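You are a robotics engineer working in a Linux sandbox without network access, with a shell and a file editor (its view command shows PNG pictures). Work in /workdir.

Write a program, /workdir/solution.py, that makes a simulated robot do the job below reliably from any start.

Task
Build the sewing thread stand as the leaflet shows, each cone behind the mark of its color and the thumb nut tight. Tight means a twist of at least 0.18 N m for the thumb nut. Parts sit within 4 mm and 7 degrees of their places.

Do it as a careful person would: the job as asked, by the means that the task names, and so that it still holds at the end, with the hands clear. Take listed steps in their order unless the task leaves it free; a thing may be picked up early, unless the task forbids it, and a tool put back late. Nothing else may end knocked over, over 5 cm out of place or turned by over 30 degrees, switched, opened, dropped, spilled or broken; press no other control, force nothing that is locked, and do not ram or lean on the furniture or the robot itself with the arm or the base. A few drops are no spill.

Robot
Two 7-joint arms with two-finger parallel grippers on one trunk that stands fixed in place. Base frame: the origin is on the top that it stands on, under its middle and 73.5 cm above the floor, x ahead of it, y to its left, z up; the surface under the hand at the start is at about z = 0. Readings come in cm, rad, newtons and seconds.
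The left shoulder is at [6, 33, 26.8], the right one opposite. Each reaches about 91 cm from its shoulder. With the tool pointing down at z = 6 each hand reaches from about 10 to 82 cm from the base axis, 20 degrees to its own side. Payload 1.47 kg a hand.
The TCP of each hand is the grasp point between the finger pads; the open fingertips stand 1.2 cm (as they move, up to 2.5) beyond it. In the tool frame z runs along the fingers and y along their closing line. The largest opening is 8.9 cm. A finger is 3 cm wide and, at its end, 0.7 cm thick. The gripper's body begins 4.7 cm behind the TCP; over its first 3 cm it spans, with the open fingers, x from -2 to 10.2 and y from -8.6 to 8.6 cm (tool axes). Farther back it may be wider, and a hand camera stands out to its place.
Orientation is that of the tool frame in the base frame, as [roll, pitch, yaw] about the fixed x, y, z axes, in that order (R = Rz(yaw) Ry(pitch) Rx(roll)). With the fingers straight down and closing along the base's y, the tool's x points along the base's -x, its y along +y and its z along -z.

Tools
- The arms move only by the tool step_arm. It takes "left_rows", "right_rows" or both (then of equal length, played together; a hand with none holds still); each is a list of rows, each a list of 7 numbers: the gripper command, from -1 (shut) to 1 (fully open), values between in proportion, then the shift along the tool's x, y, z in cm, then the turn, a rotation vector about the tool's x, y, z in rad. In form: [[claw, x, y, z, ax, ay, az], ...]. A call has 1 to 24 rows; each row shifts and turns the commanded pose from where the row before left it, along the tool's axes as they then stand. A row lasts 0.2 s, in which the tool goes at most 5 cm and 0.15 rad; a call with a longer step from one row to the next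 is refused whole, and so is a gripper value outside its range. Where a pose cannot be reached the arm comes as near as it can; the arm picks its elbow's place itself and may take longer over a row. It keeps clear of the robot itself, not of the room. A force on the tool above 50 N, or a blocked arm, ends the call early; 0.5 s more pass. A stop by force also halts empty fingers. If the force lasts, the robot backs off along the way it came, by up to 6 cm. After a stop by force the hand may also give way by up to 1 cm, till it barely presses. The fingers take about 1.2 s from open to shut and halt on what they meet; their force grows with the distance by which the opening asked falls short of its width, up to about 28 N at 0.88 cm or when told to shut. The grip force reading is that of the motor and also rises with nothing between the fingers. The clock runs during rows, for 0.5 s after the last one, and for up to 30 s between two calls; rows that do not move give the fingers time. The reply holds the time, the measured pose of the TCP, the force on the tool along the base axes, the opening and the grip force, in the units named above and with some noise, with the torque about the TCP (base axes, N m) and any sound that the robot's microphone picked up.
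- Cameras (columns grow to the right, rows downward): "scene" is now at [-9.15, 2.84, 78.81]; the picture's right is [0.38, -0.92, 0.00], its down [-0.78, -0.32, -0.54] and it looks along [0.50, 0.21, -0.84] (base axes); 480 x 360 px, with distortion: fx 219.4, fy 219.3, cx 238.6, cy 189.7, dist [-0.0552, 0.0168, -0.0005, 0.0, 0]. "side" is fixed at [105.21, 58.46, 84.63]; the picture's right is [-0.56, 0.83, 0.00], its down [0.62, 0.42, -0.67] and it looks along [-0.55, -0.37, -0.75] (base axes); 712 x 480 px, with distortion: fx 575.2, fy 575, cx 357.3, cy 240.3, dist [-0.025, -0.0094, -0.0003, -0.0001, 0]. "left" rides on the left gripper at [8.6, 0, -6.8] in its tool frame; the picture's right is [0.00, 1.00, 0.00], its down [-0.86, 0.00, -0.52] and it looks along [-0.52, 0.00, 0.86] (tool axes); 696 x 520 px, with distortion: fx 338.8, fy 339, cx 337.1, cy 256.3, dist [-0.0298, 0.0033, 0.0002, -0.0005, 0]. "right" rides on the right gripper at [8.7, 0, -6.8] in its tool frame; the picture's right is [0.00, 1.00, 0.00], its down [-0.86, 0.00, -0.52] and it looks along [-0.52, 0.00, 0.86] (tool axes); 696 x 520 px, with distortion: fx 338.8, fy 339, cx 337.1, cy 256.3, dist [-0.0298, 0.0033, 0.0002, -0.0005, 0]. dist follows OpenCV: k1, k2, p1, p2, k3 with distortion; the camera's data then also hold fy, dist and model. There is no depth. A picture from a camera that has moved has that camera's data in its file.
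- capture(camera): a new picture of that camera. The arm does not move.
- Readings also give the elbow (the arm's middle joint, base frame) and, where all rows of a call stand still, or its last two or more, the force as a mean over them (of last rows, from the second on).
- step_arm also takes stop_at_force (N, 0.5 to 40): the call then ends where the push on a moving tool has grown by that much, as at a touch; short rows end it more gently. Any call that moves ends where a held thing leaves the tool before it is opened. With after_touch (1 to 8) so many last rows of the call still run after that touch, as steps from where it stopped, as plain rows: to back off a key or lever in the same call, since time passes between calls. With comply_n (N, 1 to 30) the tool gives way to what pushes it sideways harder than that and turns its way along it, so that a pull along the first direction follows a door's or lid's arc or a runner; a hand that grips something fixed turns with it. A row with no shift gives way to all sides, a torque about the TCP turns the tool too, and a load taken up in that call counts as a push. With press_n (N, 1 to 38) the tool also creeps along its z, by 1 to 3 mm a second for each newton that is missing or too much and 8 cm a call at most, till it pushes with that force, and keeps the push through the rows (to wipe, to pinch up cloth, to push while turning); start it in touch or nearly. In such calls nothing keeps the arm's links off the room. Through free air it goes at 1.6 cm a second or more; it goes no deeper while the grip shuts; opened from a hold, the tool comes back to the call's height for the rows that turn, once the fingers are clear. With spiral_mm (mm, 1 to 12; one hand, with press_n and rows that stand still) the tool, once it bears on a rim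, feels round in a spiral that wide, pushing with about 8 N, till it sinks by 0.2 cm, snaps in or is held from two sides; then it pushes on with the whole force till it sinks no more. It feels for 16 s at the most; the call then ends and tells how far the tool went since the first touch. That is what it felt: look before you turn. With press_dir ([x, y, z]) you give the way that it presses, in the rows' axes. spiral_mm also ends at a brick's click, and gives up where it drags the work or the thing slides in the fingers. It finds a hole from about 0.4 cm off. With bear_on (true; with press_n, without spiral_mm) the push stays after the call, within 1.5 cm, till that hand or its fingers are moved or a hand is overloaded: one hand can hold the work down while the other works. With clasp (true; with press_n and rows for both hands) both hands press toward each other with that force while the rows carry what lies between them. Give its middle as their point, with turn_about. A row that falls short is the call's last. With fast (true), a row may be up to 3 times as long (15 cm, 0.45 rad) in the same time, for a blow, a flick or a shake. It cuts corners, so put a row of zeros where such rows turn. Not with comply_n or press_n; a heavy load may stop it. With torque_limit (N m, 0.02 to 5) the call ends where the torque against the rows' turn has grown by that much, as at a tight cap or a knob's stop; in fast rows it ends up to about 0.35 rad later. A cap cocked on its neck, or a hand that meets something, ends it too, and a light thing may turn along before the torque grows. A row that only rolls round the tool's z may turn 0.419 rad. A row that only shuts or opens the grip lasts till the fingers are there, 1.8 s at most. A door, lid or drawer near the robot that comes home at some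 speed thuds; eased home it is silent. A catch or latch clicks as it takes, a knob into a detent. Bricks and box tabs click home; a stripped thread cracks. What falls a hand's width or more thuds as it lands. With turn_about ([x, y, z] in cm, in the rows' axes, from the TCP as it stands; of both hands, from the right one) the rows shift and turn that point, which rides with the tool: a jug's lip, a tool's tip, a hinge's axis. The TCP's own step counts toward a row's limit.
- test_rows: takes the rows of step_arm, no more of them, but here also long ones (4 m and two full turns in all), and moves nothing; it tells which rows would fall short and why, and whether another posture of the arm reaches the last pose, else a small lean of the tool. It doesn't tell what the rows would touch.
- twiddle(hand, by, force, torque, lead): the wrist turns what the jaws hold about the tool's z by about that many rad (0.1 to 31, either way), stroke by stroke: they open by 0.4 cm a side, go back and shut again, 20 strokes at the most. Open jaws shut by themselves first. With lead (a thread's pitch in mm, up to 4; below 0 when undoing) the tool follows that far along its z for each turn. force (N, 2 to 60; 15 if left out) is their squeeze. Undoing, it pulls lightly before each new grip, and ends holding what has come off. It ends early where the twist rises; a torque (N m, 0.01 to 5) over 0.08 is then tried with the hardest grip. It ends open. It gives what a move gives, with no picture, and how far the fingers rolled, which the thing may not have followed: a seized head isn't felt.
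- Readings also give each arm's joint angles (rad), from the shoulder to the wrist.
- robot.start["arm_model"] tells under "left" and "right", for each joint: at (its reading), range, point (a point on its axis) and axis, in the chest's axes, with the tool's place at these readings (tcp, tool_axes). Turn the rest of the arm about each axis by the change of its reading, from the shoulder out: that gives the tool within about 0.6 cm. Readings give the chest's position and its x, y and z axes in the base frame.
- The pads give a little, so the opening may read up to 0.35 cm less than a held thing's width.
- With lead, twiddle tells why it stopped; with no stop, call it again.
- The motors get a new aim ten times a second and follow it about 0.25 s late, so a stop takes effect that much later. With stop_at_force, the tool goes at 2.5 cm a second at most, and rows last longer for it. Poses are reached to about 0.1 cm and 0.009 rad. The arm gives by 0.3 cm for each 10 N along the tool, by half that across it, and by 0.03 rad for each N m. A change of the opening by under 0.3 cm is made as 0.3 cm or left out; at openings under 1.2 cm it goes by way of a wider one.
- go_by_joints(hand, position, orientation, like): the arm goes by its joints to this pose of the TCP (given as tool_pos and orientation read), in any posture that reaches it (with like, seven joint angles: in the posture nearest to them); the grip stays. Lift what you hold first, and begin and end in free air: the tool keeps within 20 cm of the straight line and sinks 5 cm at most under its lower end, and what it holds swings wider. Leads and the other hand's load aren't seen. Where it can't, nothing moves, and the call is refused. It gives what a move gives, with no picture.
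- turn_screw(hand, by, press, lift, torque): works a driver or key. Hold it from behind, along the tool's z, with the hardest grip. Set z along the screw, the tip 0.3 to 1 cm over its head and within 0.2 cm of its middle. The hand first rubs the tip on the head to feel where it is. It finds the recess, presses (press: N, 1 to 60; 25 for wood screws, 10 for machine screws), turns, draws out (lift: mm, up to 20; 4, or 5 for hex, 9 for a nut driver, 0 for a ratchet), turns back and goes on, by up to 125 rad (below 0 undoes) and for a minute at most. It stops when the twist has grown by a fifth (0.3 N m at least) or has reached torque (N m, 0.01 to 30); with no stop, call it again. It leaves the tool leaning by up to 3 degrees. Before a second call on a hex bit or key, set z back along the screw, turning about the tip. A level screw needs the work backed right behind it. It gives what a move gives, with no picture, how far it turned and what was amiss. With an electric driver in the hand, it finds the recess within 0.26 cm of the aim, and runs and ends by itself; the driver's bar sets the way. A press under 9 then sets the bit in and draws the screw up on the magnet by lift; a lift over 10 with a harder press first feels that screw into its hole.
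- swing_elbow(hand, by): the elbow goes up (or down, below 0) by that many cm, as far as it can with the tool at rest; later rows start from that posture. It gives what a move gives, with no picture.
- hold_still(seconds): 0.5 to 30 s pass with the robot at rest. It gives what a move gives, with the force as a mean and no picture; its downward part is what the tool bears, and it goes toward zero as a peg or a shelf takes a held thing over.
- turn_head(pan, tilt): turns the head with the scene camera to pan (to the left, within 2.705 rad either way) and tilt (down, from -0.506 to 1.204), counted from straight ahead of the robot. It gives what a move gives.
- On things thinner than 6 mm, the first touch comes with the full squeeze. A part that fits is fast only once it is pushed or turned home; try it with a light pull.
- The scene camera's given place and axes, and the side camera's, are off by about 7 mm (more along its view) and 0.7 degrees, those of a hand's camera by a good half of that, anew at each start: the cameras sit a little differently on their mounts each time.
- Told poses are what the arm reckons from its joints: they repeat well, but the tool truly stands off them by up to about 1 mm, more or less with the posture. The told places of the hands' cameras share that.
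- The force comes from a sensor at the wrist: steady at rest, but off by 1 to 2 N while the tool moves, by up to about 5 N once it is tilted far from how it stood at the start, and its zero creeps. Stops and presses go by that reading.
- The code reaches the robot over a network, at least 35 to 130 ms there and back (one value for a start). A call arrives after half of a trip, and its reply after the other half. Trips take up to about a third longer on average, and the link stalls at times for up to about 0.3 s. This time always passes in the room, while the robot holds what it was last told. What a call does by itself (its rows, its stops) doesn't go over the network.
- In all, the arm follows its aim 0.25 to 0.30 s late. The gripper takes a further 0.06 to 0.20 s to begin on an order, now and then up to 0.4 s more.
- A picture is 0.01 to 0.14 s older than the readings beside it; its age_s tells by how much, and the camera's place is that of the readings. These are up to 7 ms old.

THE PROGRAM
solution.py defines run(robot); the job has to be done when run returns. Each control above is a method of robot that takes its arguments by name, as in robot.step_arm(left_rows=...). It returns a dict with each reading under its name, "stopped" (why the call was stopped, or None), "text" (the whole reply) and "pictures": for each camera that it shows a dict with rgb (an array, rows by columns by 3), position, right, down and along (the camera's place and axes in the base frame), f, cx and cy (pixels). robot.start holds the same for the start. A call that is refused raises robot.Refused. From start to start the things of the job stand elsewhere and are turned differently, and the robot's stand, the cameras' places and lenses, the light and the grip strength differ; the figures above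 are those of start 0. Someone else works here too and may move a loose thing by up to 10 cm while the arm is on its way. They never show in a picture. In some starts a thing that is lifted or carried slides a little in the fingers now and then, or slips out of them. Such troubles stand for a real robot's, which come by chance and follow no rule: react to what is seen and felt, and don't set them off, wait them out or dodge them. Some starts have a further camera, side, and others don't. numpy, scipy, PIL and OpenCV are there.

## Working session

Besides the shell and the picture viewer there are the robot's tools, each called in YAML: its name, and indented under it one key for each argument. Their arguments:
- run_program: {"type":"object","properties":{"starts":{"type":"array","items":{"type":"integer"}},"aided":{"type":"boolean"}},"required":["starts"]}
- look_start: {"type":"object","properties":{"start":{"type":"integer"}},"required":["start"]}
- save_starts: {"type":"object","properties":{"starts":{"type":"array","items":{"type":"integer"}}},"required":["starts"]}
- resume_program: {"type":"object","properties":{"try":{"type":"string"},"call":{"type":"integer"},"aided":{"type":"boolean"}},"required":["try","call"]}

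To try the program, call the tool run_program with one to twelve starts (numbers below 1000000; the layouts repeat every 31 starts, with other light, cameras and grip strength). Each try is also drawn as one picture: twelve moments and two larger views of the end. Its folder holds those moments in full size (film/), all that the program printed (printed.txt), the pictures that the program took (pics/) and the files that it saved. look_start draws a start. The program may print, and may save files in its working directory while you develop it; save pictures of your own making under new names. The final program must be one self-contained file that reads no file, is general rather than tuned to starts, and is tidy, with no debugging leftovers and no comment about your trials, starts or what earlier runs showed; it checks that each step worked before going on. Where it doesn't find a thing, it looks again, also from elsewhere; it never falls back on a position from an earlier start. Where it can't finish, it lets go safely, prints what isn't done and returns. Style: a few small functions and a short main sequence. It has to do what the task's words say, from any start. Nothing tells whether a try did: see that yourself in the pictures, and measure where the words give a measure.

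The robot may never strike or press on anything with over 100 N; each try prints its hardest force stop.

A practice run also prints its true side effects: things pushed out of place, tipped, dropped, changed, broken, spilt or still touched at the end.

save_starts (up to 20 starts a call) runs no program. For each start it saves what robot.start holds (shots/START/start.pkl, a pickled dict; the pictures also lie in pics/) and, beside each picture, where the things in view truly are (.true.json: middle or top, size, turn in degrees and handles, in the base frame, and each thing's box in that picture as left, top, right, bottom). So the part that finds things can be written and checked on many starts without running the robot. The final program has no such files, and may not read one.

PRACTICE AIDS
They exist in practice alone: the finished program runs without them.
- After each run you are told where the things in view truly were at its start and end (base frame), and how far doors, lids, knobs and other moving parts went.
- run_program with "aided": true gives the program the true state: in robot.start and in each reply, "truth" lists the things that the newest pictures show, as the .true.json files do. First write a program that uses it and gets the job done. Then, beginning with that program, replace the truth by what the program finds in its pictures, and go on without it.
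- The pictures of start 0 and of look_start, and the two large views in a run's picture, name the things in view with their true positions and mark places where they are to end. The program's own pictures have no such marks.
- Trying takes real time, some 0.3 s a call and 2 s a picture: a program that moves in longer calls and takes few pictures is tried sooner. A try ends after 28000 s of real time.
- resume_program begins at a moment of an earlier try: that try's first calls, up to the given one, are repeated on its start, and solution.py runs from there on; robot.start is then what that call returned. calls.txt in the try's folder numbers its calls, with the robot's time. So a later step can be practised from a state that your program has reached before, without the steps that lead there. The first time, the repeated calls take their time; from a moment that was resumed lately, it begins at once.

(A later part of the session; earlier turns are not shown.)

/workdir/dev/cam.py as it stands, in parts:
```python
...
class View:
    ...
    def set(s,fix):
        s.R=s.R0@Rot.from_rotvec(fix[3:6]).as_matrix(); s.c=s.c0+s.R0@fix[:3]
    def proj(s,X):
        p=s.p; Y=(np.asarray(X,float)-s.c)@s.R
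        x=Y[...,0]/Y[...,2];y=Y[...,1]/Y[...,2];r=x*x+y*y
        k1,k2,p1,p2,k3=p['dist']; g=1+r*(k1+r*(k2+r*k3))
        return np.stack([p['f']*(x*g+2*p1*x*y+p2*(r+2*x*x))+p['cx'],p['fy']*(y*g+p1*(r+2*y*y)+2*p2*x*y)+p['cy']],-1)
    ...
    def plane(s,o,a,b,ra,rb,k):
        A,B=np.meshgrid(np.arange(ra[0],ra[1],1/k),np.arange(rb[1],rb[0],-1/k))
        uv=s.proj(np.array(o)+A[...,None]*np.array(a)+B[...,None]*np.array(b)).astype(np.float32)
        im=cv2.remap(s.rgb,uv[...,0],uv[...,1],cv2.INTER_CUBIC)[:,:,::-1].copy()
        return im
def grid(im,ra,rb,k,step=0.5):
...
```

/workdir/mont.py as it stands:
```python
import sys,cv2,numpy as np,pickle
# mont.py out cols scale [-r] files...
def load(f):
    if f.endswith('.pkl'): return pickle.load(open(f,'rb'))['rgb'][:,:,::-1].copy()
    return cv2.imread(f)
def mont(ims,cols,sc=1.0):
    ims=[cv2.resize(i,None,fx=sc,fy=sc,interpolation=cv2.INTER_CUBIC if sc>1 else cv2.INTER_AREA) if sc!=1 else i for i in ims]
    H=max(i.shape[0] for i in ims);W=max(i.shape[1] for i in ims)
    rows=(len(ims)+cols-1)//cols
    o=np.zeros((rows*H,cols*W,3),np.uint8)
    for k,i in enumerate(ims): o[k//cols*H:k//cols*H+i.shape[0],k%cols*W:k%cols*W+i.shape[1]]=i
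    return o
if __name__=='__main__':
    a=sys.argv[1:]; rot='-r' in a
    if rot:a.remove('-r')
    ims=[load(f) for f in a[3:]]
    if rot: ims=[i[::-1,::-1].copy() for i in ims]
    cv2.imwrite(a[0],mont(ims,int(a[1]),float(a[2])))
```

View /tmp/m.png

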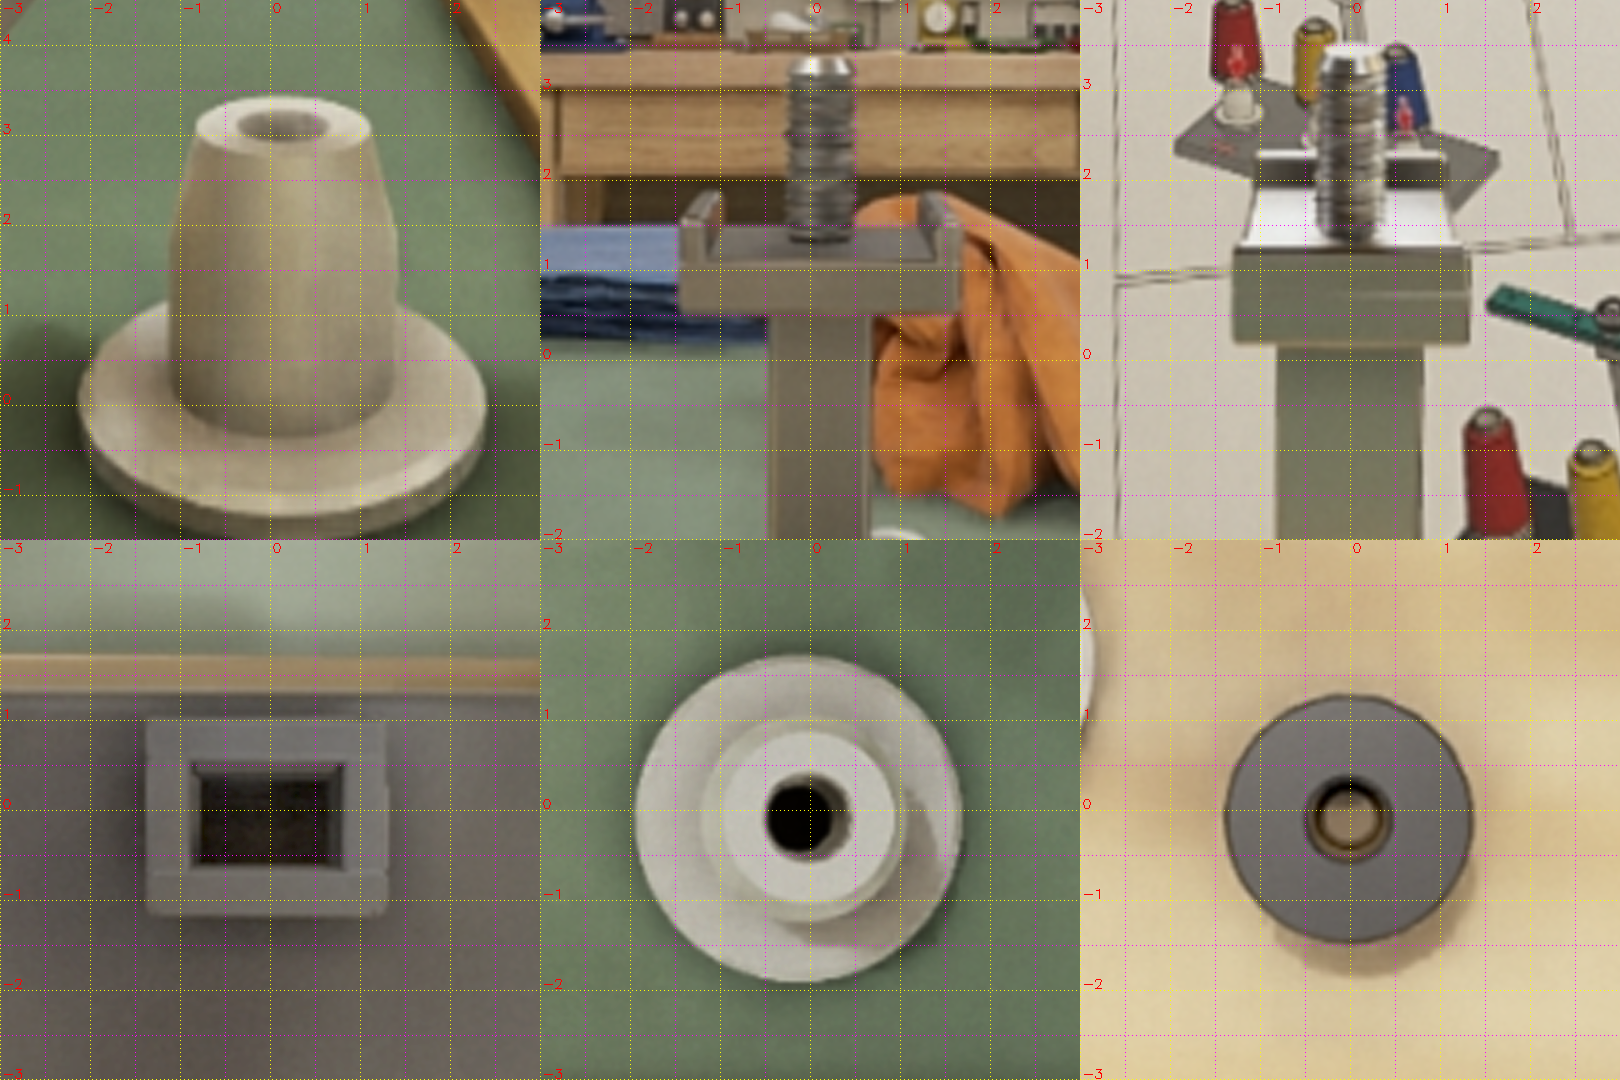

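```bash
cd /workdir; cat > dev/x_lib.py <<'E'
import numpy as np, pickle, time
from scipy.spatial.transform import Rotation as Rot
np.set_printoptions(precision=2,suppress=True,linewidth=200)
UP=np.array([0,0,1.])
def turn(axis,deg): return Rot.from_euler(axis,deg,degrees=True).as_matrix()
def hand_axes(heading,lean=0):
    """camera on the side `heading`; lean>0: fingers point toward that side"""
    return turn('z',heading)@turn('y',-lean)@np.diag([1.,-1.,-1.])
class Chain:
    def __init__(s,m,chest):
        s.pt=np.array(m['point'])+chest; s.ax=np.array(m['axis']); s.ax/=np.linalg.norm(s.ax,axis=1)[:,None]
        s.at=np.array(m['at']); s.rng=np.array(m['range']); s.tcp=np.array(m['tcp'])+chest
        s.axes=Rot.from_matrix(np.array(m['tool_axes']).T).as_matrix()
    def fk(s,q):
        Q=Rot.from_rotvec(s.ax*(q-s.at)[:,None]).as_matrix()
        R=np.eye(3);t=np.zeros(3);P=[];A=[]
        for p,a,r in zip(s.pt,s.ax,Q):
            P.append(R@p+t);A.append(R@a); t=t+R@(p-r@p);R=R@r
        return R@s.tcp+t,R@s.axes,np.array(P),np.array(A)
    def ik(s,pos,rot):
        d=pos-18*rot[:,2]-s.pt[0]; az=np.arctan2(d[1],d[0]); r=np.clip(np.hypot(d[0],d[1]),20,70)
        q=np.array([az*s.ax[0,2],(r-45)/28,0,3.4-r/32,0,1.2,0])
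        R=s.fk(q)[1]; q[6]=np.arctan2(rot[:,0]@R[:,1],rot[:,0]@R[:,0])*np.sign(s.fk(q)[3][6]@R[:,2])
        W=np.array([1,1,0.15,1,1,1,1])
        for i in range(40):
            p,R,P,A=s.fk(q)
            e=np.r_[(pos-p)/30,Rot.from_matrix(rot@R.T).as_rotvec()]
            if np.abs(e).max()<5e-4: return q
            J=np.r_[np.cross(A,p-P).T/30,A.T]*W
            dq=W*(J.T@np.linalg.solve(J@J.T+1e-4*np.eye(6),e))
            q=np.clip(q+dq/max(1,np.abs(dq).max()/.5),s.rng[:,0]+.05,s.rng[:,1]-.05)
class Bot:
    def __init__(s,robot):
        s.r=robot; s.st=robot.start; s.claw={'left':1.,'right':1.}; s.n=0; s.log=[]
        s.ch={h:Chain(m,np.array(robot.start['chest position'])) for h,m in (robot.start.get('arm_model') or pickle.load(open('/workdir/shots/0/start.pkl','rb'))['arm_model']).items()}
    def pose(s,h):
        return np.array(s.st[h+'_tool_pos']), Rot.from_euler('xyz',s.st[h+'_orientation']).as_matrix()
    def rows(s,h,p,R,claw=None,v=4.,w=0.14):
        p0,R0=s.pose(h); p=np.array(p,float)
        rv=Rot.from_matrix(R0.T@R).as_rotvec()
        n=int(max(1,np.ceil(np.linalg.norm(p-p0)/v),np.ceil(np.linalg.norm(rv)/w)))
        c=s.claw[h] if claw is None else claw
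        out=[];Rc=R0
        for i in range(n):
            out.append([c,*(Rc.T@(p-p0)/n),*(rv/n)]); Rc=Rc@Rot.from_rotvec(rv/n).as_matrix()
        return [[float(x) for x in r] for r in out]
    def step(s,h,rows,**k):
        s.st=s.r.step_arm(**{h+'_rows':rows},**k); s.claw[h]=rows[-1][0]
        return s.st
    def show(s,h,p,R,tag=''):
        q,Q=s.pose(h)
        print(tag,h[0],np.array(p),'err',q-p,round(Rot.from_matrix(Q.T@R).magnitude(),3),'F',s.st[h+'_ft_force'],'gap',s.st[h+'_finger_gap'],'t',s.st['time_s'],'q',np.array(s.st[h+'_joint angles']),s.st['stopped'] or '')
    def move(s,h,p,R=None,claw=None,v=4.,w=0.14,**k):
        if R is None: R=s.pose(h)[1]
        rows=s.rows(h,p,R,claw,v,w)
        for i in range(0,len(rows),24):
            s.step(h,rows[i:i+24],**k)
            if s.st['stopped']: break
        s.show(h,p,R,'mv')
    def go(s,h,p,R):
        p=np.array(p,float); q=s.ch[h].ik(p,R)
        if q is None: print('no ik',p); return False
        try: s.st=s.r.go_by_joints(hand=h,position=p.tolist(),orientation=Rot.from_matrix(R).as_euler('xyz').tolist(),like=q.tolist())
        except s.r.Refused as e: print('refused',p,q,e); return False
        s.show(h,p,R,'go'); 
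        dq=np.array(s.st[h+'_joint angles'])-q
        if np.abs(dq).max()>.1: print('   dq',dq)
        return True
    def snap(s,cam,name):
        st=s.r.capture(camera=cam); p=dict(st['pictures'][cam])
        p['st']={k:v for k,v in s.st.items() if k not in('pictures','truth')}
        pickle.dump(p,open(name+'.pkl','wb')); return p
    def lookpose(s,target,heading,lean,d):
        R=hand_axes(heading,lean); cam=np.array(target)-d*(R@np.array([-0.518,0,0.8555]))
        return cam-R@np.array([8.6,0,-6.8]),R
E
cat > dev/e3.py <<'E'
def run(robot):
    b=Bot(robot)
    b.move('right',[35,-30,42],hand_axes(180))
    b.go('right',[30,-36,42],hand_axes(90))
    b.go('left',[45,35,35],hand_axes(90))
    print(b.st['text'])
    k=0
    for hd,ln,d in [(90,0,32),(90,31,30),(45,31,30),(0,31,30),(0,0,32),(0,50,30),(-45,31,30),(-90,31,32),(-90,55,32),(-135,31,34),(-135,10,34),(-90,10,38),(-20,10,30),(45,-10,32),(90,-15,32),(120,10,32),(90,0,22),(60,20,20),(90,31,17)]:
        if b.go('left',*b.lookpose([50,11.5,3],hd,ln,d)):
            b.snap('left','c%02da'%k)
            b.st=robot.hold_still(seconds=0.5); b.show('left',*b.lookpose([50,11.5,3],hd,ln,d),'  hold')
            b.snap('left','c%02db'%k)
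        k+=1
    b.go('left',[50,25,30],hand_axes(0,20))
    b.go('left',[62,22,28],hand_axes(0,90))
    b.go('right',*b.lookpose([52,22,28],45,31,32))
    b.snap('right','g0')
    b.go('left',[62,22,28],hand_axes(0,90)@turn('z',90))
    b.snap('right','g1')
    b.step('left',[[-0.5,0,0,0,0,0,0]]); print(b.st['left_finger_gap'])
    b.go('left',[62,22,28],hand_axes(0,90))
    b.snap('right','g2')
    b.step('left',[[-1,0,0,0,0,0,0]]); print(b.st['left_finger_gap'])
    b.snap('right','g3')
E
cat dev/x_lib.py dev/e3.py > solution.py
```

```text
(no output)
```

run_program:
  starts: [0]

```text
start 0: the program ran to its end; ended at 73 s after 88 calls; force stops 0; side effects: none; picture: runs/005_start0/film.png
truly, at the start (base frame, cm): thread stand foot middle [50.0, 10.6, 2.7], turned -180.0 degrees; mast middle [67.0, 8.5, 8.7], turned -180.0 degrees; spindle middle [34.0, 19.0, 4.9], turned -180.0 degrees; cone holder middle [85.4, 6.7, 2.5], turned 123.0 degrees; red mini cone middle [22.9, 7.1, 4.5], turned 104.0 degrees; spindle middle [29.5, 19.0, 4.9], turned -180.0 degrees; cone holder middle [52.4, 32.2, 1.6], turned 78.0 degrees; yellow mini cone middle [74.0, 8.5, 4.5], turned -180.0 degrees; spindle middle [25.0, 19.0, 4.9], turned -180.0 degrees; cone holder middle [12.7, 23.9, 2.5], turned -177.0 degrees; blue mini cone middle [32.2, 8.5, 4.5], turned -180.0 degrees; guide arm middle [74.5, 23.5, 2.5], turned -180.0 degrees; thumb nut middle [18.0, 22.0, 1.7], turned -180.0 degrees; thread stand leaflet middle [53.1, -11.6, 13.3], turned -168.0 degrees; thread stand parts board middle [50.0, 16.0, 1.6], turned -180.0 degrees
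truly, at the end (base frame, cm): thread stand foot middle [50.0, 10.6, 2.7], turned -180.0 degrees; mast middle [67.0, 8.5, 8.7], turned -180.0 degrees; spindle middle [34.0, 19.0, 4.9], turned -180.0 degrees; cone holder middle [85.4, 6.7, 2.5], turned 123.0 degrees; red mini cone middle [22.9, 7.1, 4.5], turned 104.0 degrees; spindle middle [29.5, 19.0, 4.9], turned -180.0 degrees; cone holder middle [52.4, 32.2, 1.6], turned 78.0 degrees; yellow mini cone middle [74.0, 8.5, 4.5], turned -180.0 degrees; spindle middle [25.0, 19.0, 4.9], turned -180.0 degrees; cone holder middle [12.7, 23.9, 2.5], turned -177.0 degrees; blue mini cone middle [32.2, 8.5, 4.5], turned -180.0 degrees; guide arm middle [74.5, 23.5, 2.5], turned -180.0 degrees; thumb nut middle [18.0, 22.0, 1.7], turned -180.0 degrees; thread stand parts board middle [50.0, 16.0, 1.6], turned -180.0 degrees; thread stand leaflet middle [53.1, -11.6, 13.3], turned -168.0 degrees
.78] err [-0.02  0.04 -0.04] 0.002 F [-0.4, -0.1, 0.1] gap 8.88 t 43.7 q [ 0.39  0.06  0.07  2.02 -0.03  0.89  0.12] 
  hold l [53.34 10.28 22.78] err [-0.02  0.02 -0.01] 0.002 F [-0.5, 0.0, 0.2] gap 8.88 t 44.8 q [ 0.39  0.06  0.07  2.02 -0.03  0.89  0.12] 
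go l [58.08 19.58 21.88] err [ 0.03  0.05 -0.02] 0.004 F [-0.5, -0.1, -0.3] gap 8.88 t 46.5 q [ 0.2   0.31 -0.01  1.66  0.15  1.27  0.93] 
  hold l [58.08 19.58 21.88] err [ 0.01  0.01 -0.01] 0.002 F [-0.2, -0.3, -0.1] gap 8.88 t 47.6 q [ 0.2   0.31 -0.01  1.66  0.15  1.27  0.92] 
go l [50.   24.53 20.81] err [ 0.03 -0.05 -0.03] 0.004 F [-0.4, -0.3, -0.1] gap 8.88 t 49.9 q [ 0.17 -0.07 -0.09  2.2   0.3   1.01  1.49] 
  hold l [50.   24.53 20.81] err [ 0.04 -0.06 -0.02] 0.004 F [-0.4, -0.2, -0.3] gap 8.88 t 51.0 q [ 0.17 -0.07 -0.09  2.2   0.3   1.01  1.49] 
go l [47.86 15.21 24.65] err [0.04 0.03 0.  ] 0.004 F [-0.2, 0.2, 0.0] gap 8.88 t 53.8 q [ 0.35  0.05  0.1   1.91 -0.11  1.33  2.58] 
   dq [-0.1  -0.    0.11  0.   -0.01 -0.   -0.  ]
  hold l [47.86 15.21 24.65] err [0.04 0.02 0.  ] 0.004 F [-0.1, 0.1, 0.0] gap 8.88 t 54.9 q [ 0.35  0.05  0.1   1.91 -0.11  1.33  2.58] 
go l [50.   14.3  15.02] err [ 0.06  0.02 -0.05] 0.003 F [-0.6, 0.1, -0.4] gap 8.88 t 56.4 q [ 0.29  0.12  0.11  2.13 -0.01  0.89  1.98] 
   dq [-0.11  0.    0.11 -0.   -0.01  0.    0.01]
  hold l [50.   14.3  15.02] err [ 0.07  0.02 -0.01] 0.003 F [-0.3, 0.1, 0.0] gap 8.88 t 57.5 q [ 0.29  0.12  0.11  2.13 -0.01  0.89  1.98] 
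go l [49.06  9.88 13.29] err [ 0.04 -0.05 -0.01] 0.005 F [0.4, 0.4, -0.1] gap 8.88 t 58.8 q [ 0.57  0.21  0.06  2.08 -0.45  0.94  1.96] 
  hold l [49.06  9.88 13.29] err [-0.   -0.01 -0.06] 0.004 F [-0.3, 0.2, 0.2] gap 8.88 t 59.9 q [ 0.57  0.21  0.06  2.08 -0.45  0.94  1.96] 
go l [50.    7.69  9.74] err [ 0.   -0.02  0.03] 0.004 F [0.1, 0.3, 0.1] gap 8.88 t 61.3 q [ 0.7   0.54  0.    1.7  -0.42  1.3   2.47] 
  hold l [50.    7.69  9.74] err [-0.01  0.01 -0.04] 0.002 F [0.0, 0.4, 0.3] gap 8.88 t 62.4 q [ 0.7   0.54  0.    1.7  -0.42  1.29  2.47] 
go l [50. 25. 30.] err [ 0.02  0.09 -0.05] 0.003 F [-0.6, 0.1, -0.1] gap 8.88 t 65.7 q [ 0.19 -0.36  0.01  2.31 -0.09  0.85  0.25] 
no ik [62. 22. 28.]
refused [49.34 19.34 49.75] [ 0.9   0.46 -0.    0.86 -0.06  1.29  0.11] it found no way there; nothing moved
go l [62. 22. 28.] err [-0.03 -0.06  0.08] 0.004 F [-0.6, 0.2, -0.4] gap 8.88 t 69.5 q [-1.65 -1.28  1.67  2.54  0.09 -1.04 -0.35] 
   dq [-1.48 -1.78  1.08  0.11 -0.26  0.35  1.58]
2.24
no ik [62. 22. 28.]
0.0
```

```bash
cd /workdir; grep -v '^  hold' runs/005_start0/printed.txt | grep -E '^(go|refu|no ik|   dq|mv)' | cut -c1-190 | sed 's/F \[.*\] gap 8.88//' | head -24; python3 mont.py /tmp/m.png 5 0.5 -r runs/005_start0/c*b.pkl
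python3 - <<'E'
import pickle,glob,sys
sys.path.insert(0,'dev')
from x_lib import *
np.set_printoptions(precision=3)
d=pickle.load(open('shots/0/start.pkl','rb'))
ch=Chain(d['arm_model']['left'],np.array(d['chest position']))
for f in sorted(glob.glob('runs/005_start0/c*.pkl'))[:16]:
    c=pickle.load(open(f,'rb'));st=c['st'];R=Rot.from_euler('xyz',st['left_orientation']).as_matrix()
    print(f[-8:-4],R.T@(c['position']-st['left_tool_pos']),R.T@c['along'],(R.T@c['right'])[[0,2]],'fk',ch.fk(np.array(st['left_joint angles']))[0]-st['left_tool_pos'])
E
```

```text
mv r [ 35 -30  42] err [-0.08 -0.08  0.05] 0.002  t 2.2 q [ 0.5  -0.6  -0.25  2.   -0.14  1.72 -2.87] 
go r [ 30. -36.  42.] err [ 0.05 -0.02 -0.02] 0.003  t 4.3 q [-0.15 -0.72  0.02  2.09  0.01  1.77 -1.71] 
go l [45. 35. 35.] err [ 0.01 -0.05  0.  ] 0.004  t 6.3 q [-0.06 -0.3   0.01  2.    0.    1.44  1.51] 
go l [50.   19.48 23.58] err [-0.03  0.    0.01] 0.003  t 7.7 q [ 0.24 -0.04  0.06  2.06  0.    1.12  1.87] 
go l [50.    7.73 22.74] err [ 0.04 -0.03 -0.03] 0.006  t 10.2 q [ 0.71  0.4  -0.    1.53 -0.4   1.58  2.35] 
go l [47.34  8.84 22.74] err [-0.03  0.05 -0.01] 0.003  t 12.7 q [ 0.69  0.01  0.07  2.1  -0.62  1.1   1.85] 
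go l [46.23 11.5  22.74] err [ 0.02 -0.01 -0.03] 0.004  t 15.6 q [ 0.53 -0.3   0.03  2.52 -0.57  0.51  1.  ] 
go l [57.98 11.5  23.58] err [ 0.    0.01 -0.01] 0.002  t 18.5 q [0.39 0.31 0.01 1.62 0.   1.21 0.39] 
go l [40.01 11.5  20.44] err [-0.02 -0.05  0.05] 0.006  t 22.1 q [ 0.63 -0.48  0.07  2.78 -1.38  0.5   1.87] 
go l [47.34 14.16 22.74] err [0.   0.01 0.03] 0.004  t 26.9 q [ 0.41 -0.33 -0.02  2.56  0.47  0.45 -0.77] 
go l [50.   15.26 24.75] err [0.01 0.04 0.01] 0.004  t 29.9 q [ 0.23 -0.07 -0.06  2.15  0.62  1.05 -1.72] 
go l [50.   23.78 21.34] err [-0.06  0.02 -0.08] 0.007  t 32.5 q [-0.21  0.09 -0.    2.19  0.97  1.33 -2.27] 
go l [52.65 14.15 26.75] err [ 0.03 -0.    0.02] 0.003  t 35.1 q [ 0.14  0.32  0.04  1.54  0.43  1.6  -2.24] 
go l [46.46  7.96 26.51] err [-0.03 -0.02 -0.04] 0.002  t 37.6 q [ 0.35  0.04  0.13  1.89  0.17  1.27 -1.93] 
   dq [-0.12  0.    0.13 -0.   -0.   -0.    0.  ]
go l [50.    5.05 30.24] err [-0.03 -0.03 -0.02] 0.002  t 40.4 q [ 0.38  0.07  0.13  1.77  0.15  1.22 -1.11] 
   dq [-0.12  0.    0.13 -0.   -0.01 -0.    0.  ]
go l [53.34 10.28 22.78] err [-0.02  0.04 -0.04] 0.002  t 43.7 q [ 0.39  0.06  0.07  2.02 -0.03  0.89  0.12] 
go l [58.08 19.58 21.88] err [ 0.03  0.05 -0.02] 0.004  t 46.5 q [ 0.2   0.31 -0.01  1.66  0.15  1.27  0.93] 
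go l [50.   24.53 20.81] err [ 0.03 -0.05 -0.03] 0.004  t 49.9 q [ 0.17 -0.07 -0.09  2.2   0.3   1.01  1.49] 
go l [47.86 15.21 24.65] err [0.04 0.03 0.  ] 0.004  t 53.8 q [ 0.35  0.05  0.1   1.91 -0.11  1.33  2.58] 
   dq [-0.1  -0.    0.11  0.   -0.01 -0.   -0.  ]
go l [50.   14.3  15.02] err [ 0.06  0.02 -0.05] 0.003  t 56.4 q [ 0.29  0.12  0.11  2.13 -0.01  0.89  1.98] 
   dq [-0.11  0.    0.11 -0.   -0.01  0.    0.01]
c00a [ 8.573 -0.001 -6.703] [-0.519  0.     0.855] [-0.001 -0.001] fk [ 0.006 -0.027  0.027]
c00b [ 8.55  -0.018 -6.71 ] [-0.518  0.     0.856] [-0.001 -0.001] fk [ 0.064 -0.011  0.072]
c01a [ 8.547 -0.03  -6.75 ] [-0.518  0.001  0.856] [ 0.    -0.001] fk [0.023 0.071 0.115]
c01b [ 8.558  0.009 -6.79 ] [-0.518  0.001  0.855] [-0.    -0.001] fk [0.046 0.064 0.075]
c02a [ 8.563  0.061 -6.755] [-0.516  0.002  0.856] [ 0.001 -0.001] fk [-0.042 -0.062  0.026]
c02b [ 8.558  0.059 -6.734] [-0.517  0.002  0.856] [-0.    -0.002] fk [ 0.009 -0.061  0.059]
c03a [ 8.63   0.065 -6.731] [-0.517  0.002  0.856] [ 0.001 -0.002] fk [-0.008 -0.055  0.027]
c03b [ 8.638  0.086 -6.726] [-0.517  0.001  0.856] [ 0.001 -0.001] fk [-0.023 -0.014  0.   ]
c04a [ 8.65   0.063 -6.69 ] [-0.517  0.002  0.856] [-0.001 -0.003] fk [-0.005  0.022  0.065]
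c04b [ 8.633  0.093 -6.703] [-0.517  0.002  0.856] [-0.001 -0.002] fk [0.036 0.053 0.08 ]
c05a [ 8.592  0.095 -6.716] [-0.517  0.002  0.856] [-0.    -0.002] fk [-0.011 -0.001 -0.005]
c05b [ 8.608  0.071 -6.744] [-0.516  0.002  0.856] [ 0.    -0.003] fk [-0.018  0.008 -0.008]
c06a [ 8.684  0.08  -6.668] [-0.516 -0.     0.857] [-0.  0.] fk [0.038 0.027 0.108]
c06b [ 8.666  0.067 -6.677] [-0.514  0.001  0.858] [-0.001 -0.002] fk [0.041 0.002 0.106]
c07a [ 8.709  0.01  -6.69 ] [-0.515 -0.001  0.857] [-0.001  0.001] fk [0.013 0.006 0.034]
c07b [ 8.713  0.015 -6.677] [-0.516 -0.002  0.857] [-0.001  0.001] fk [ 0.023 -0.064  0.047]
```

View /tmp/m.png

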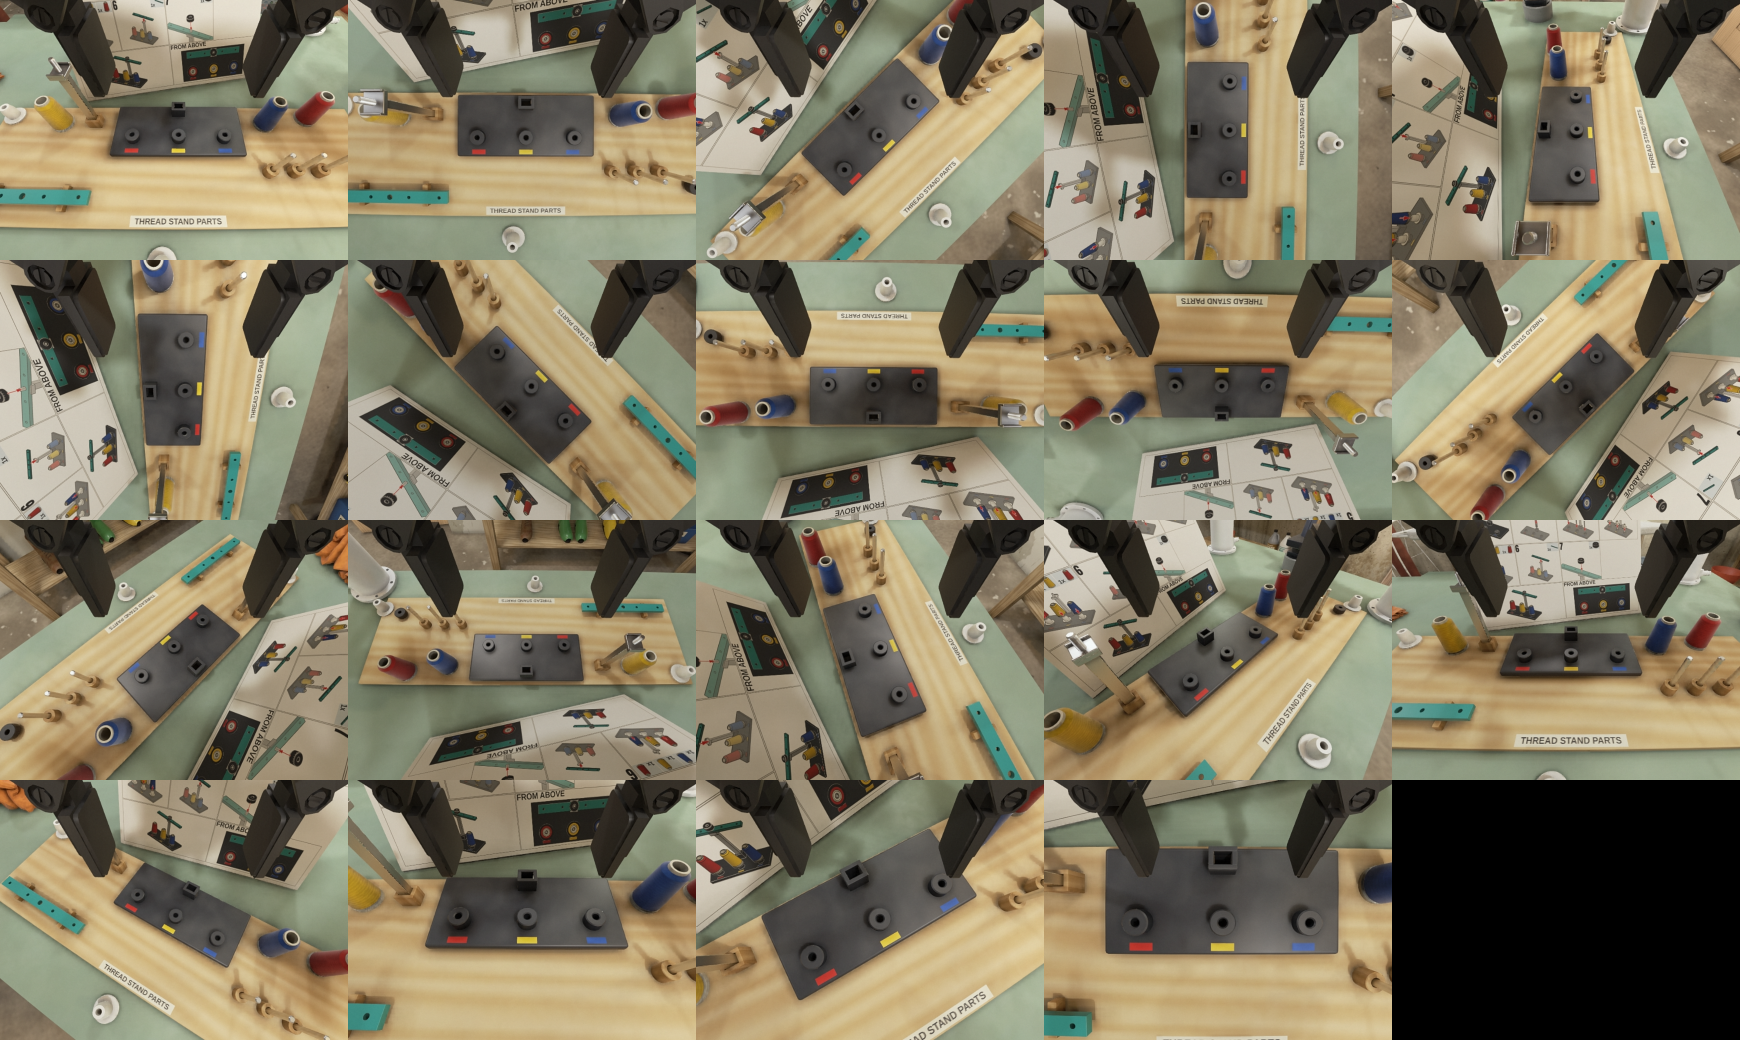

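```bash
cd /workdir; cat > dev/ba.py <<'E'
import sys,glob;sys.path[:0]=['dev','.']
from cam import *
from scipy.optimize import least_squares
from scipy.ndimage import map_coordinates,gaussian_filter
np.set_printoptions(precision=3,suppress=True,linewidth=200)
CAMR=np.array([[0,1,0],[-0.8555,0,-0.518],[-0.518,0,0.8555]]).T
def circle(c,r,n=24):
    a=np.arange(n)*2*np.pi/n; u=np.c_[np.cos(a),np.sin(a),0*a]
    return np.array(c)+r*u,np.c_[-u[:,1],u[:,0],0*a]
def rect(c,w,h,n=4):
    P=[];T=[]
    for (a,b) in [((1,-1),(1,1)),((1,1),(-1,1)),((-1,1),(-1,-1)),((-1,-1),(1,-1))]:
        a=np.array([a[0]*w/2,a[1]*h/2,0]);b=np.array([b[0]*w/2,b[1]*h/2,0])
        for t in np.linspace(.25,.75,n): P.append(c+a+(b-a)*t);T.append((b-a)/np.linalg.norm(b-a))
    return np.array(P),np.array(T)
names='x y z yaw rx ry sp my mw mh by bz hr br sy sz sw sh ow oh'.split()
x0=np.array([50,10.6,2.3,0,0,0,8.7,4.9,2.5,.9,2.2,1.1,.45,1.3,-4.2,2.2,1.72,1.2,2.7,2.2])
def model(x):
    d=dict(zip(names,x)); L=[];G=[]
    for i in(-1,0,1):
        L+=[rect(np.array([i*d['sp'],d['my'],0]),d['mw'],d['mh'],6),circle([i*d['sp'],d['by'],d['bz']],d['hr'],16),circle([i*d['sp'],d['by'],d['bz']],d['br'],16)];G+=[0,1,2]
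    L+=[rect(np.array([0,d['sy'],d['sz']]),d['sw'],d['sh']),rect(np.array([0,d['sy'],d['sz']]),d['ow'],d['oh'])];G+=[3,4]
    R=Rot.from_euler('xyz',[d['rx'],d['ry'],d['yaw']]).as_matrix()
    return np.vstack([l[0] for l in L])@R.T+x[:3],np.vstack([l[1] for l in L])@R.T,np.concatenate([[g]*len(l[0]) for g,l in zip(G,L)])
def edges(v,P,T,G,reach):
    uv=v.proj(P);t=v.proj(P+.01*T)-uv;t/=np.linalg.norm(t,axis=1)[:,None];n=np.c_[t[:,1],-t[:,0]]
    s=np.arange(-reach-.5,reach+.51,.25);S=uv[:,None]+s[None,:,None]*n[:,None]
    pr=np.stack([map_coordinates(v.im[...,c],[S[...,1],S[...,0]],order=1) for c in range(3)],-1)
    g=np.linalg.norm(pr[:,4:]-pr[:,:-4],axis=-1); s=s[2:-2]
    k=g.argmax(1); ok=(k>1)&(k<len(s)-2)&(g.max(1)>4)
    w=np.clip(g-.6*g.max(1)[:,None],0,None)*(abs(s[None]-s[k][:,None])<1.6); o=(w*s).sum(1)/w.sum(1)
    return uv+o[:,None]*n,n,ok
if __name__=='__main__':
  for mode in ['cam','tcp']:
    V=[]
    for f in sorted(glob.glob(sys.argv[1])):
        v=View(f);v.im=gaussian_filter(v.rgb.astype(float),(.6,.6,0));V.append(v)
        if mode=='tcp':
            st=v.p['st'];R=Rot.from_euler('xyz',st['left_orientation']).as_matrix()
            v.c0=st['left_tool_pos']+R@[8.63,0,-6.75];v.R0=Rot.from_matrix(R@CAMR).as_matrix()
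    x=np.r_[x0,np.zeros(6)]
    for it,reach in enumerate([4,3,3,2,2,1.5,1.5]):
        for v in V:v.set(x[-6:])
        P,T,G=model(x[:-6]);E=[edges(v,P,T,G,reach) for v in V]
        def res(x,split=False):
            P,T,G=model(x[:-6]);r=[]
            for v,(q,n,ok) in zip(V,E):
                v.set(x[-6:]);r.append((((v.proj(P)-q)*n).sum(1))*ok)
            return r if split else np.concatenate(r)
        x=least_squares(res,x,loss='cauchy',f_scale=.5).x
    r=np.array(res(x,True));OK=np.array([e[2] for e in E])
    print(mode,{n:round(float(a),3) for n,a in zip(names,x)},x[-6:]);print('med res',[np.median(abs(r[:,G==g][OK[:,G==g]])).round(2) for g in range(5)])
    # per view offset
    O=[]
    for v,(q,n,ok) in zip(V,E):
        P=model(x[:-6])[0]
        O.append(least_squares(lambda o:(((v.proj(P+o)-q)*n).sum(1))*ok,np.zeros(3),loss='cauchy',f_scale=.5).x)
    print((np.array(O).T*10).round(1),np.std(O,0)*10)
E
python3 dev/ba.py 'runs/005_start0/c*b.pkl'
```

```text
cam {'x': 48.999, 'y': -152.164, 'z': 5.449, 'yaw': -0.006, 'rx': -0.019, 'ry': -0.002, 'sp': 8.5, 'my': 167.558, 'mw': 2.428, 'mh': 1.225, 'by': 164.721, 'bz': 1.182, 'hr': 0.446, 'br': 1.22, 'sy': 158.722, 'sz': 1.989, 'sw': 1.654, 'sh': 1.183, 'ow': 2.662, 'oh': 2.131} [ 0.059 -0.006  0.035  0.001 -0.007  0.001]
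med res [np.float64(0.16), np.float64(0.23), np.float64(0.41), np.float64(0.17), np.float64(0.17)]
[[-0.3  0.3  0.2 -0.1  0.  -0.2  0.1 -0.  -0.1 -0.1  0.2  0.   0.1  0.1 -0.1  0.  -0.1  0.   0.1]
 [ 0.2 -0.1  0.1  0.1 -0.1  0.  -0.1 -0.1 -0.1  0.1  0.1 -0.   0.2  0.4  0.3 -0.1  0.2  0.1 -0. ]
 [-0.  -0.1 -0.4 -0.1  0.2  0.  -0.2  0.3 -0.2  0.1 -0.5 -0.6 -0.2  0.4  0.7 -0.1  0.3  0.  -0.1]] [0.139 0.138 0.307]
tcp {'x': 49.966, 'y': 13.486, 'z': 2.379, 'yaw': -0.002, 'rx': -0.022, 'ry': -0.001, 'sp': 8.507, 'my': 2.018, 'mw': 2.43, 'mh': 1.229, 'by': -0.826, 'bz': 1.169, 'hr': 0.446, 'br': 1.22, 'sy': -6.836, 'sz': 1.945, 'sw': 1.653, 'sh': 1.181, 'ow': 2.666, 'oh': 2.128} [ 0.032  0.002 -0.011  0.003 -0.006 -0.002]
med res [np.float64(0.15), np.float64(0.22), np.float64(0.42), np.float64(0.17), np.float64(0.19)]
[[-0.1  0.1  0.   0.   0.4 -0.   0.1 -0.1 -0.1  0.1 -0.1 -0.1 -0.1  0.  -0.1 -0.  -0.   0.2  0. ]
 [ 0.  -0.2  0.1 -0.1  0.1  0.2  0.3 -0.1 -0.2  0.1 -0.  -0.  -0.  -0.1  0.2 -0.  -0.   0.1 -0. ]
 [ 0.  -0.3 -0.1 -0.2  0.3 -0.   0.1  0.2 -0.2  0.2 -0.6 -0.5  0.1  0.2  0.4 -0.2  0.1 -0.1 -0.1]] [0.107 0.126 0.259]
```

```bash
cd /workdir; sed -i 's/^x0=.*/x0=np.array([50,10.6,2.3,0,0,0,8.5,4.85,2.4,.8,2.1,1.17,.45,1.25,-3.9,2.2,1.68,1.16,2.68,2.15])/; s/return r if split else np.concatenate(r)/return r if split else np.concatenate(r+[[100*(x[1]-10.6)]])/' dev/ba.py; python3 dev/ba.py 'runs/005_start0/c*b.pkl' | grep -v '^ *\['
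cat > /tmp/a.py <<'E'
import sys;sys.path[:0]=['dev','.']
from cam import *
from mont import mont
def g(n,o,a,b,ra,rb,k,gam=1):
    im=View(n+'.pkl',np.array([ 0.059,-0.006,0.035,0.001,-0.007,0.001])).plane(o,a,b,ra,rb,k); im=((im/255.)**gam*255).astype(np.uint8)
    return grid(im,ra,rb,k)
X,Y,Z=np.eye(3)
D='runs/004_start0/'
ims=[g(D+'sock_top',[50,10.6,2.3],X,Y,(-13,3),(-6.5,6.5),50,.6),g(D+'foot_45',[50,10.6+2.1,0],-X,Z,(-3,13),(-4,9),50,.6),
g(D+'spin_side',[29.5,19,0],-X,Z,(-8,8),(-1,12),50),g(D+'mast_side',[74,8.5,0],-X,Z,(-5,11),(-1,12),50)]
cv2.imwrite('/tmp/m.png',mont(ims,2))
E
python3 /tmp/a.py
```

```text
cam {'x': 49.982, 'y': 10.6, 'z': 2.381, 'yaw': -0.006, 'rx': -0.019, 'ry': -0.002, 'sp': 8.5, 'my': 4.763, 'mw': 2.428, 'mh': 1.225, 'by': 1.926, 'bz': 1.182, 'hr': 0.446, 'br': 1.22, 'sy': -4.073, 'sz': 1.989, 'sw': 1.654, 'sh': 1.183, 'ow': 2.662, 'oh': 2.131} [ 0.059 -0.006  0.035  0.001 -0.007  0.001]
med res [np.float64(0.16), np.float64(0.23), np.float64(0.41), np.float64(0.17), np.float64(0.17)]
tcp {'x': 49.96, 'y': 10.6, 'z': 2.404, 'yaw': -0.002, 'rx': -0.013, 'ry': -0.001, 'sp': 8.51, 'my': 4.71, 'mw': 2.433, 'mh': 0.835, 'by': 2.071, 'bz': 1.191, 'hr': 0.446, 'br': 1.22, 'sy': -3.935, 'sz': 2.015, 'sw': 1.653, 'sh': 1.184, 'ow': 2.668, 'oh': 2.136} [ 0.025 -0.    -0.024  0.003 -0.006 -0.002]
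med res [np.float64(0.13), np.float64(0.22), np.float64(0.43), np.float64(0.18), np.float64(0.19)]
```

View /tmp/m.png

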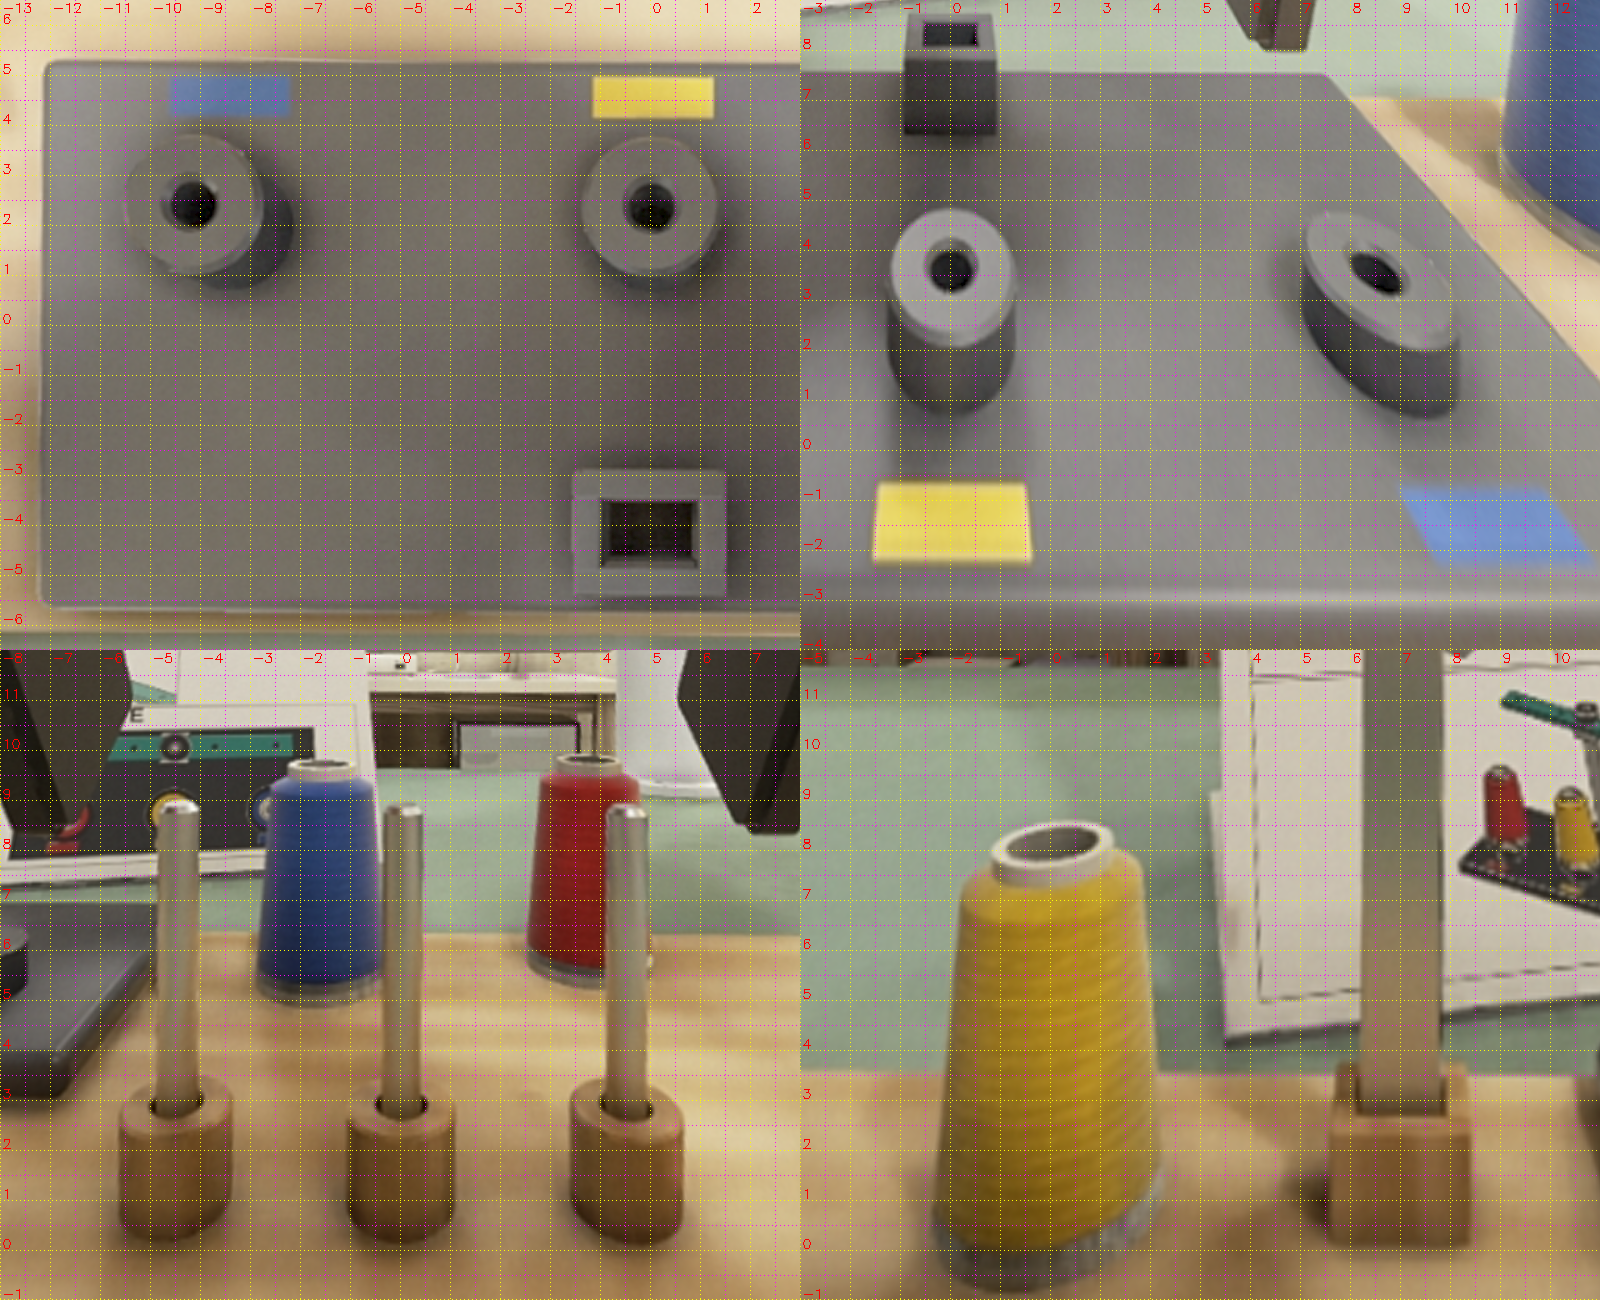

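```bash
cd /workdir; cat > dev/e4.py <<'E'
def run(robot):
    b=Bot(robot)
    b.move('right',[35,-30,42],hand_axes(180))
    b.go('right',[30,-36,42],hand_axes(90))
    b.go('left',[45,35,35],hand_axes(0))
    b.go('left',[50,18,22],hand_axes(-90,44))
    R=hand_axes(-90,-15); cam=np.array([50,25,29])-32*(R@np.array([-0.518,0,0.8555]))
    b.go('right',cam-R@np.array([8.6,0,-6.8]),R)
    b.snap('right','g0')
    b.step('left',[[0,0,0,0,0,0,0]]); print(b.st['left_finger_gap'])
    b.snap('right','g1')
    b.step('left',[[-1,0,0,0,0,0,0]]); print(b.st['left_finger_gap'])
    b.snap('right','g2')
    b.move('left',[50,18,22],hand_axes(-90,44)@turn('z',-90))
    b.snap('right','g3')
    b.step('left',[[1,0,0,0,0,0,0]]); print(b.st['left_finger_gap'])
    b.snap('right','g4')
    b.move('left',[50,18,22],hand_axes(-90,44)@turn('z',-179))
    b.snap('right','g5')
    b.go('right',[40,-15,50],hand_axes(-90,-30))
    b.go('left',[50,35,25],hand_axes(0,10))
    b.go('left',[88,34,12],hand_axes(0,45))
    b.snap('right','a0'); b.snap('side','a1'); b.snap('scene','a2')
    b.go('right',[45,12,62],hand_axes(-90,0))
    b.snap('right','a3')
    b.go('right',[30,-25,50],hand_axes(-90,0))
    b.go('left',[50,35,25],hand_axes(0,10))
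    for r in (10,12,14,17):
      for hd,ln in [(0,0),(0,-10),(60,0),(90,0),(90,20),(120,20),(135,30),(135,45),(160,30),(160,45),(-90,0),(-135,30),(-160,45)]:
        p=np.array([6+r,33,2.5]);R=hand_axes(hd,ln)
        p0,R0=b.pose('left')
        t=robot.test_rows(left_rows=[[0,*map(float,R0.T@(p-p0)),*map(float,Rot.from_matrix(R0.T@R).as_rotvec())]])
        print(r,hd,ln,b.ch['left'].ik(p,R),t['text'][:200])
E
cat dev/x_lib.py dev/e4.py > solution.py
```

```text
(no output)
```

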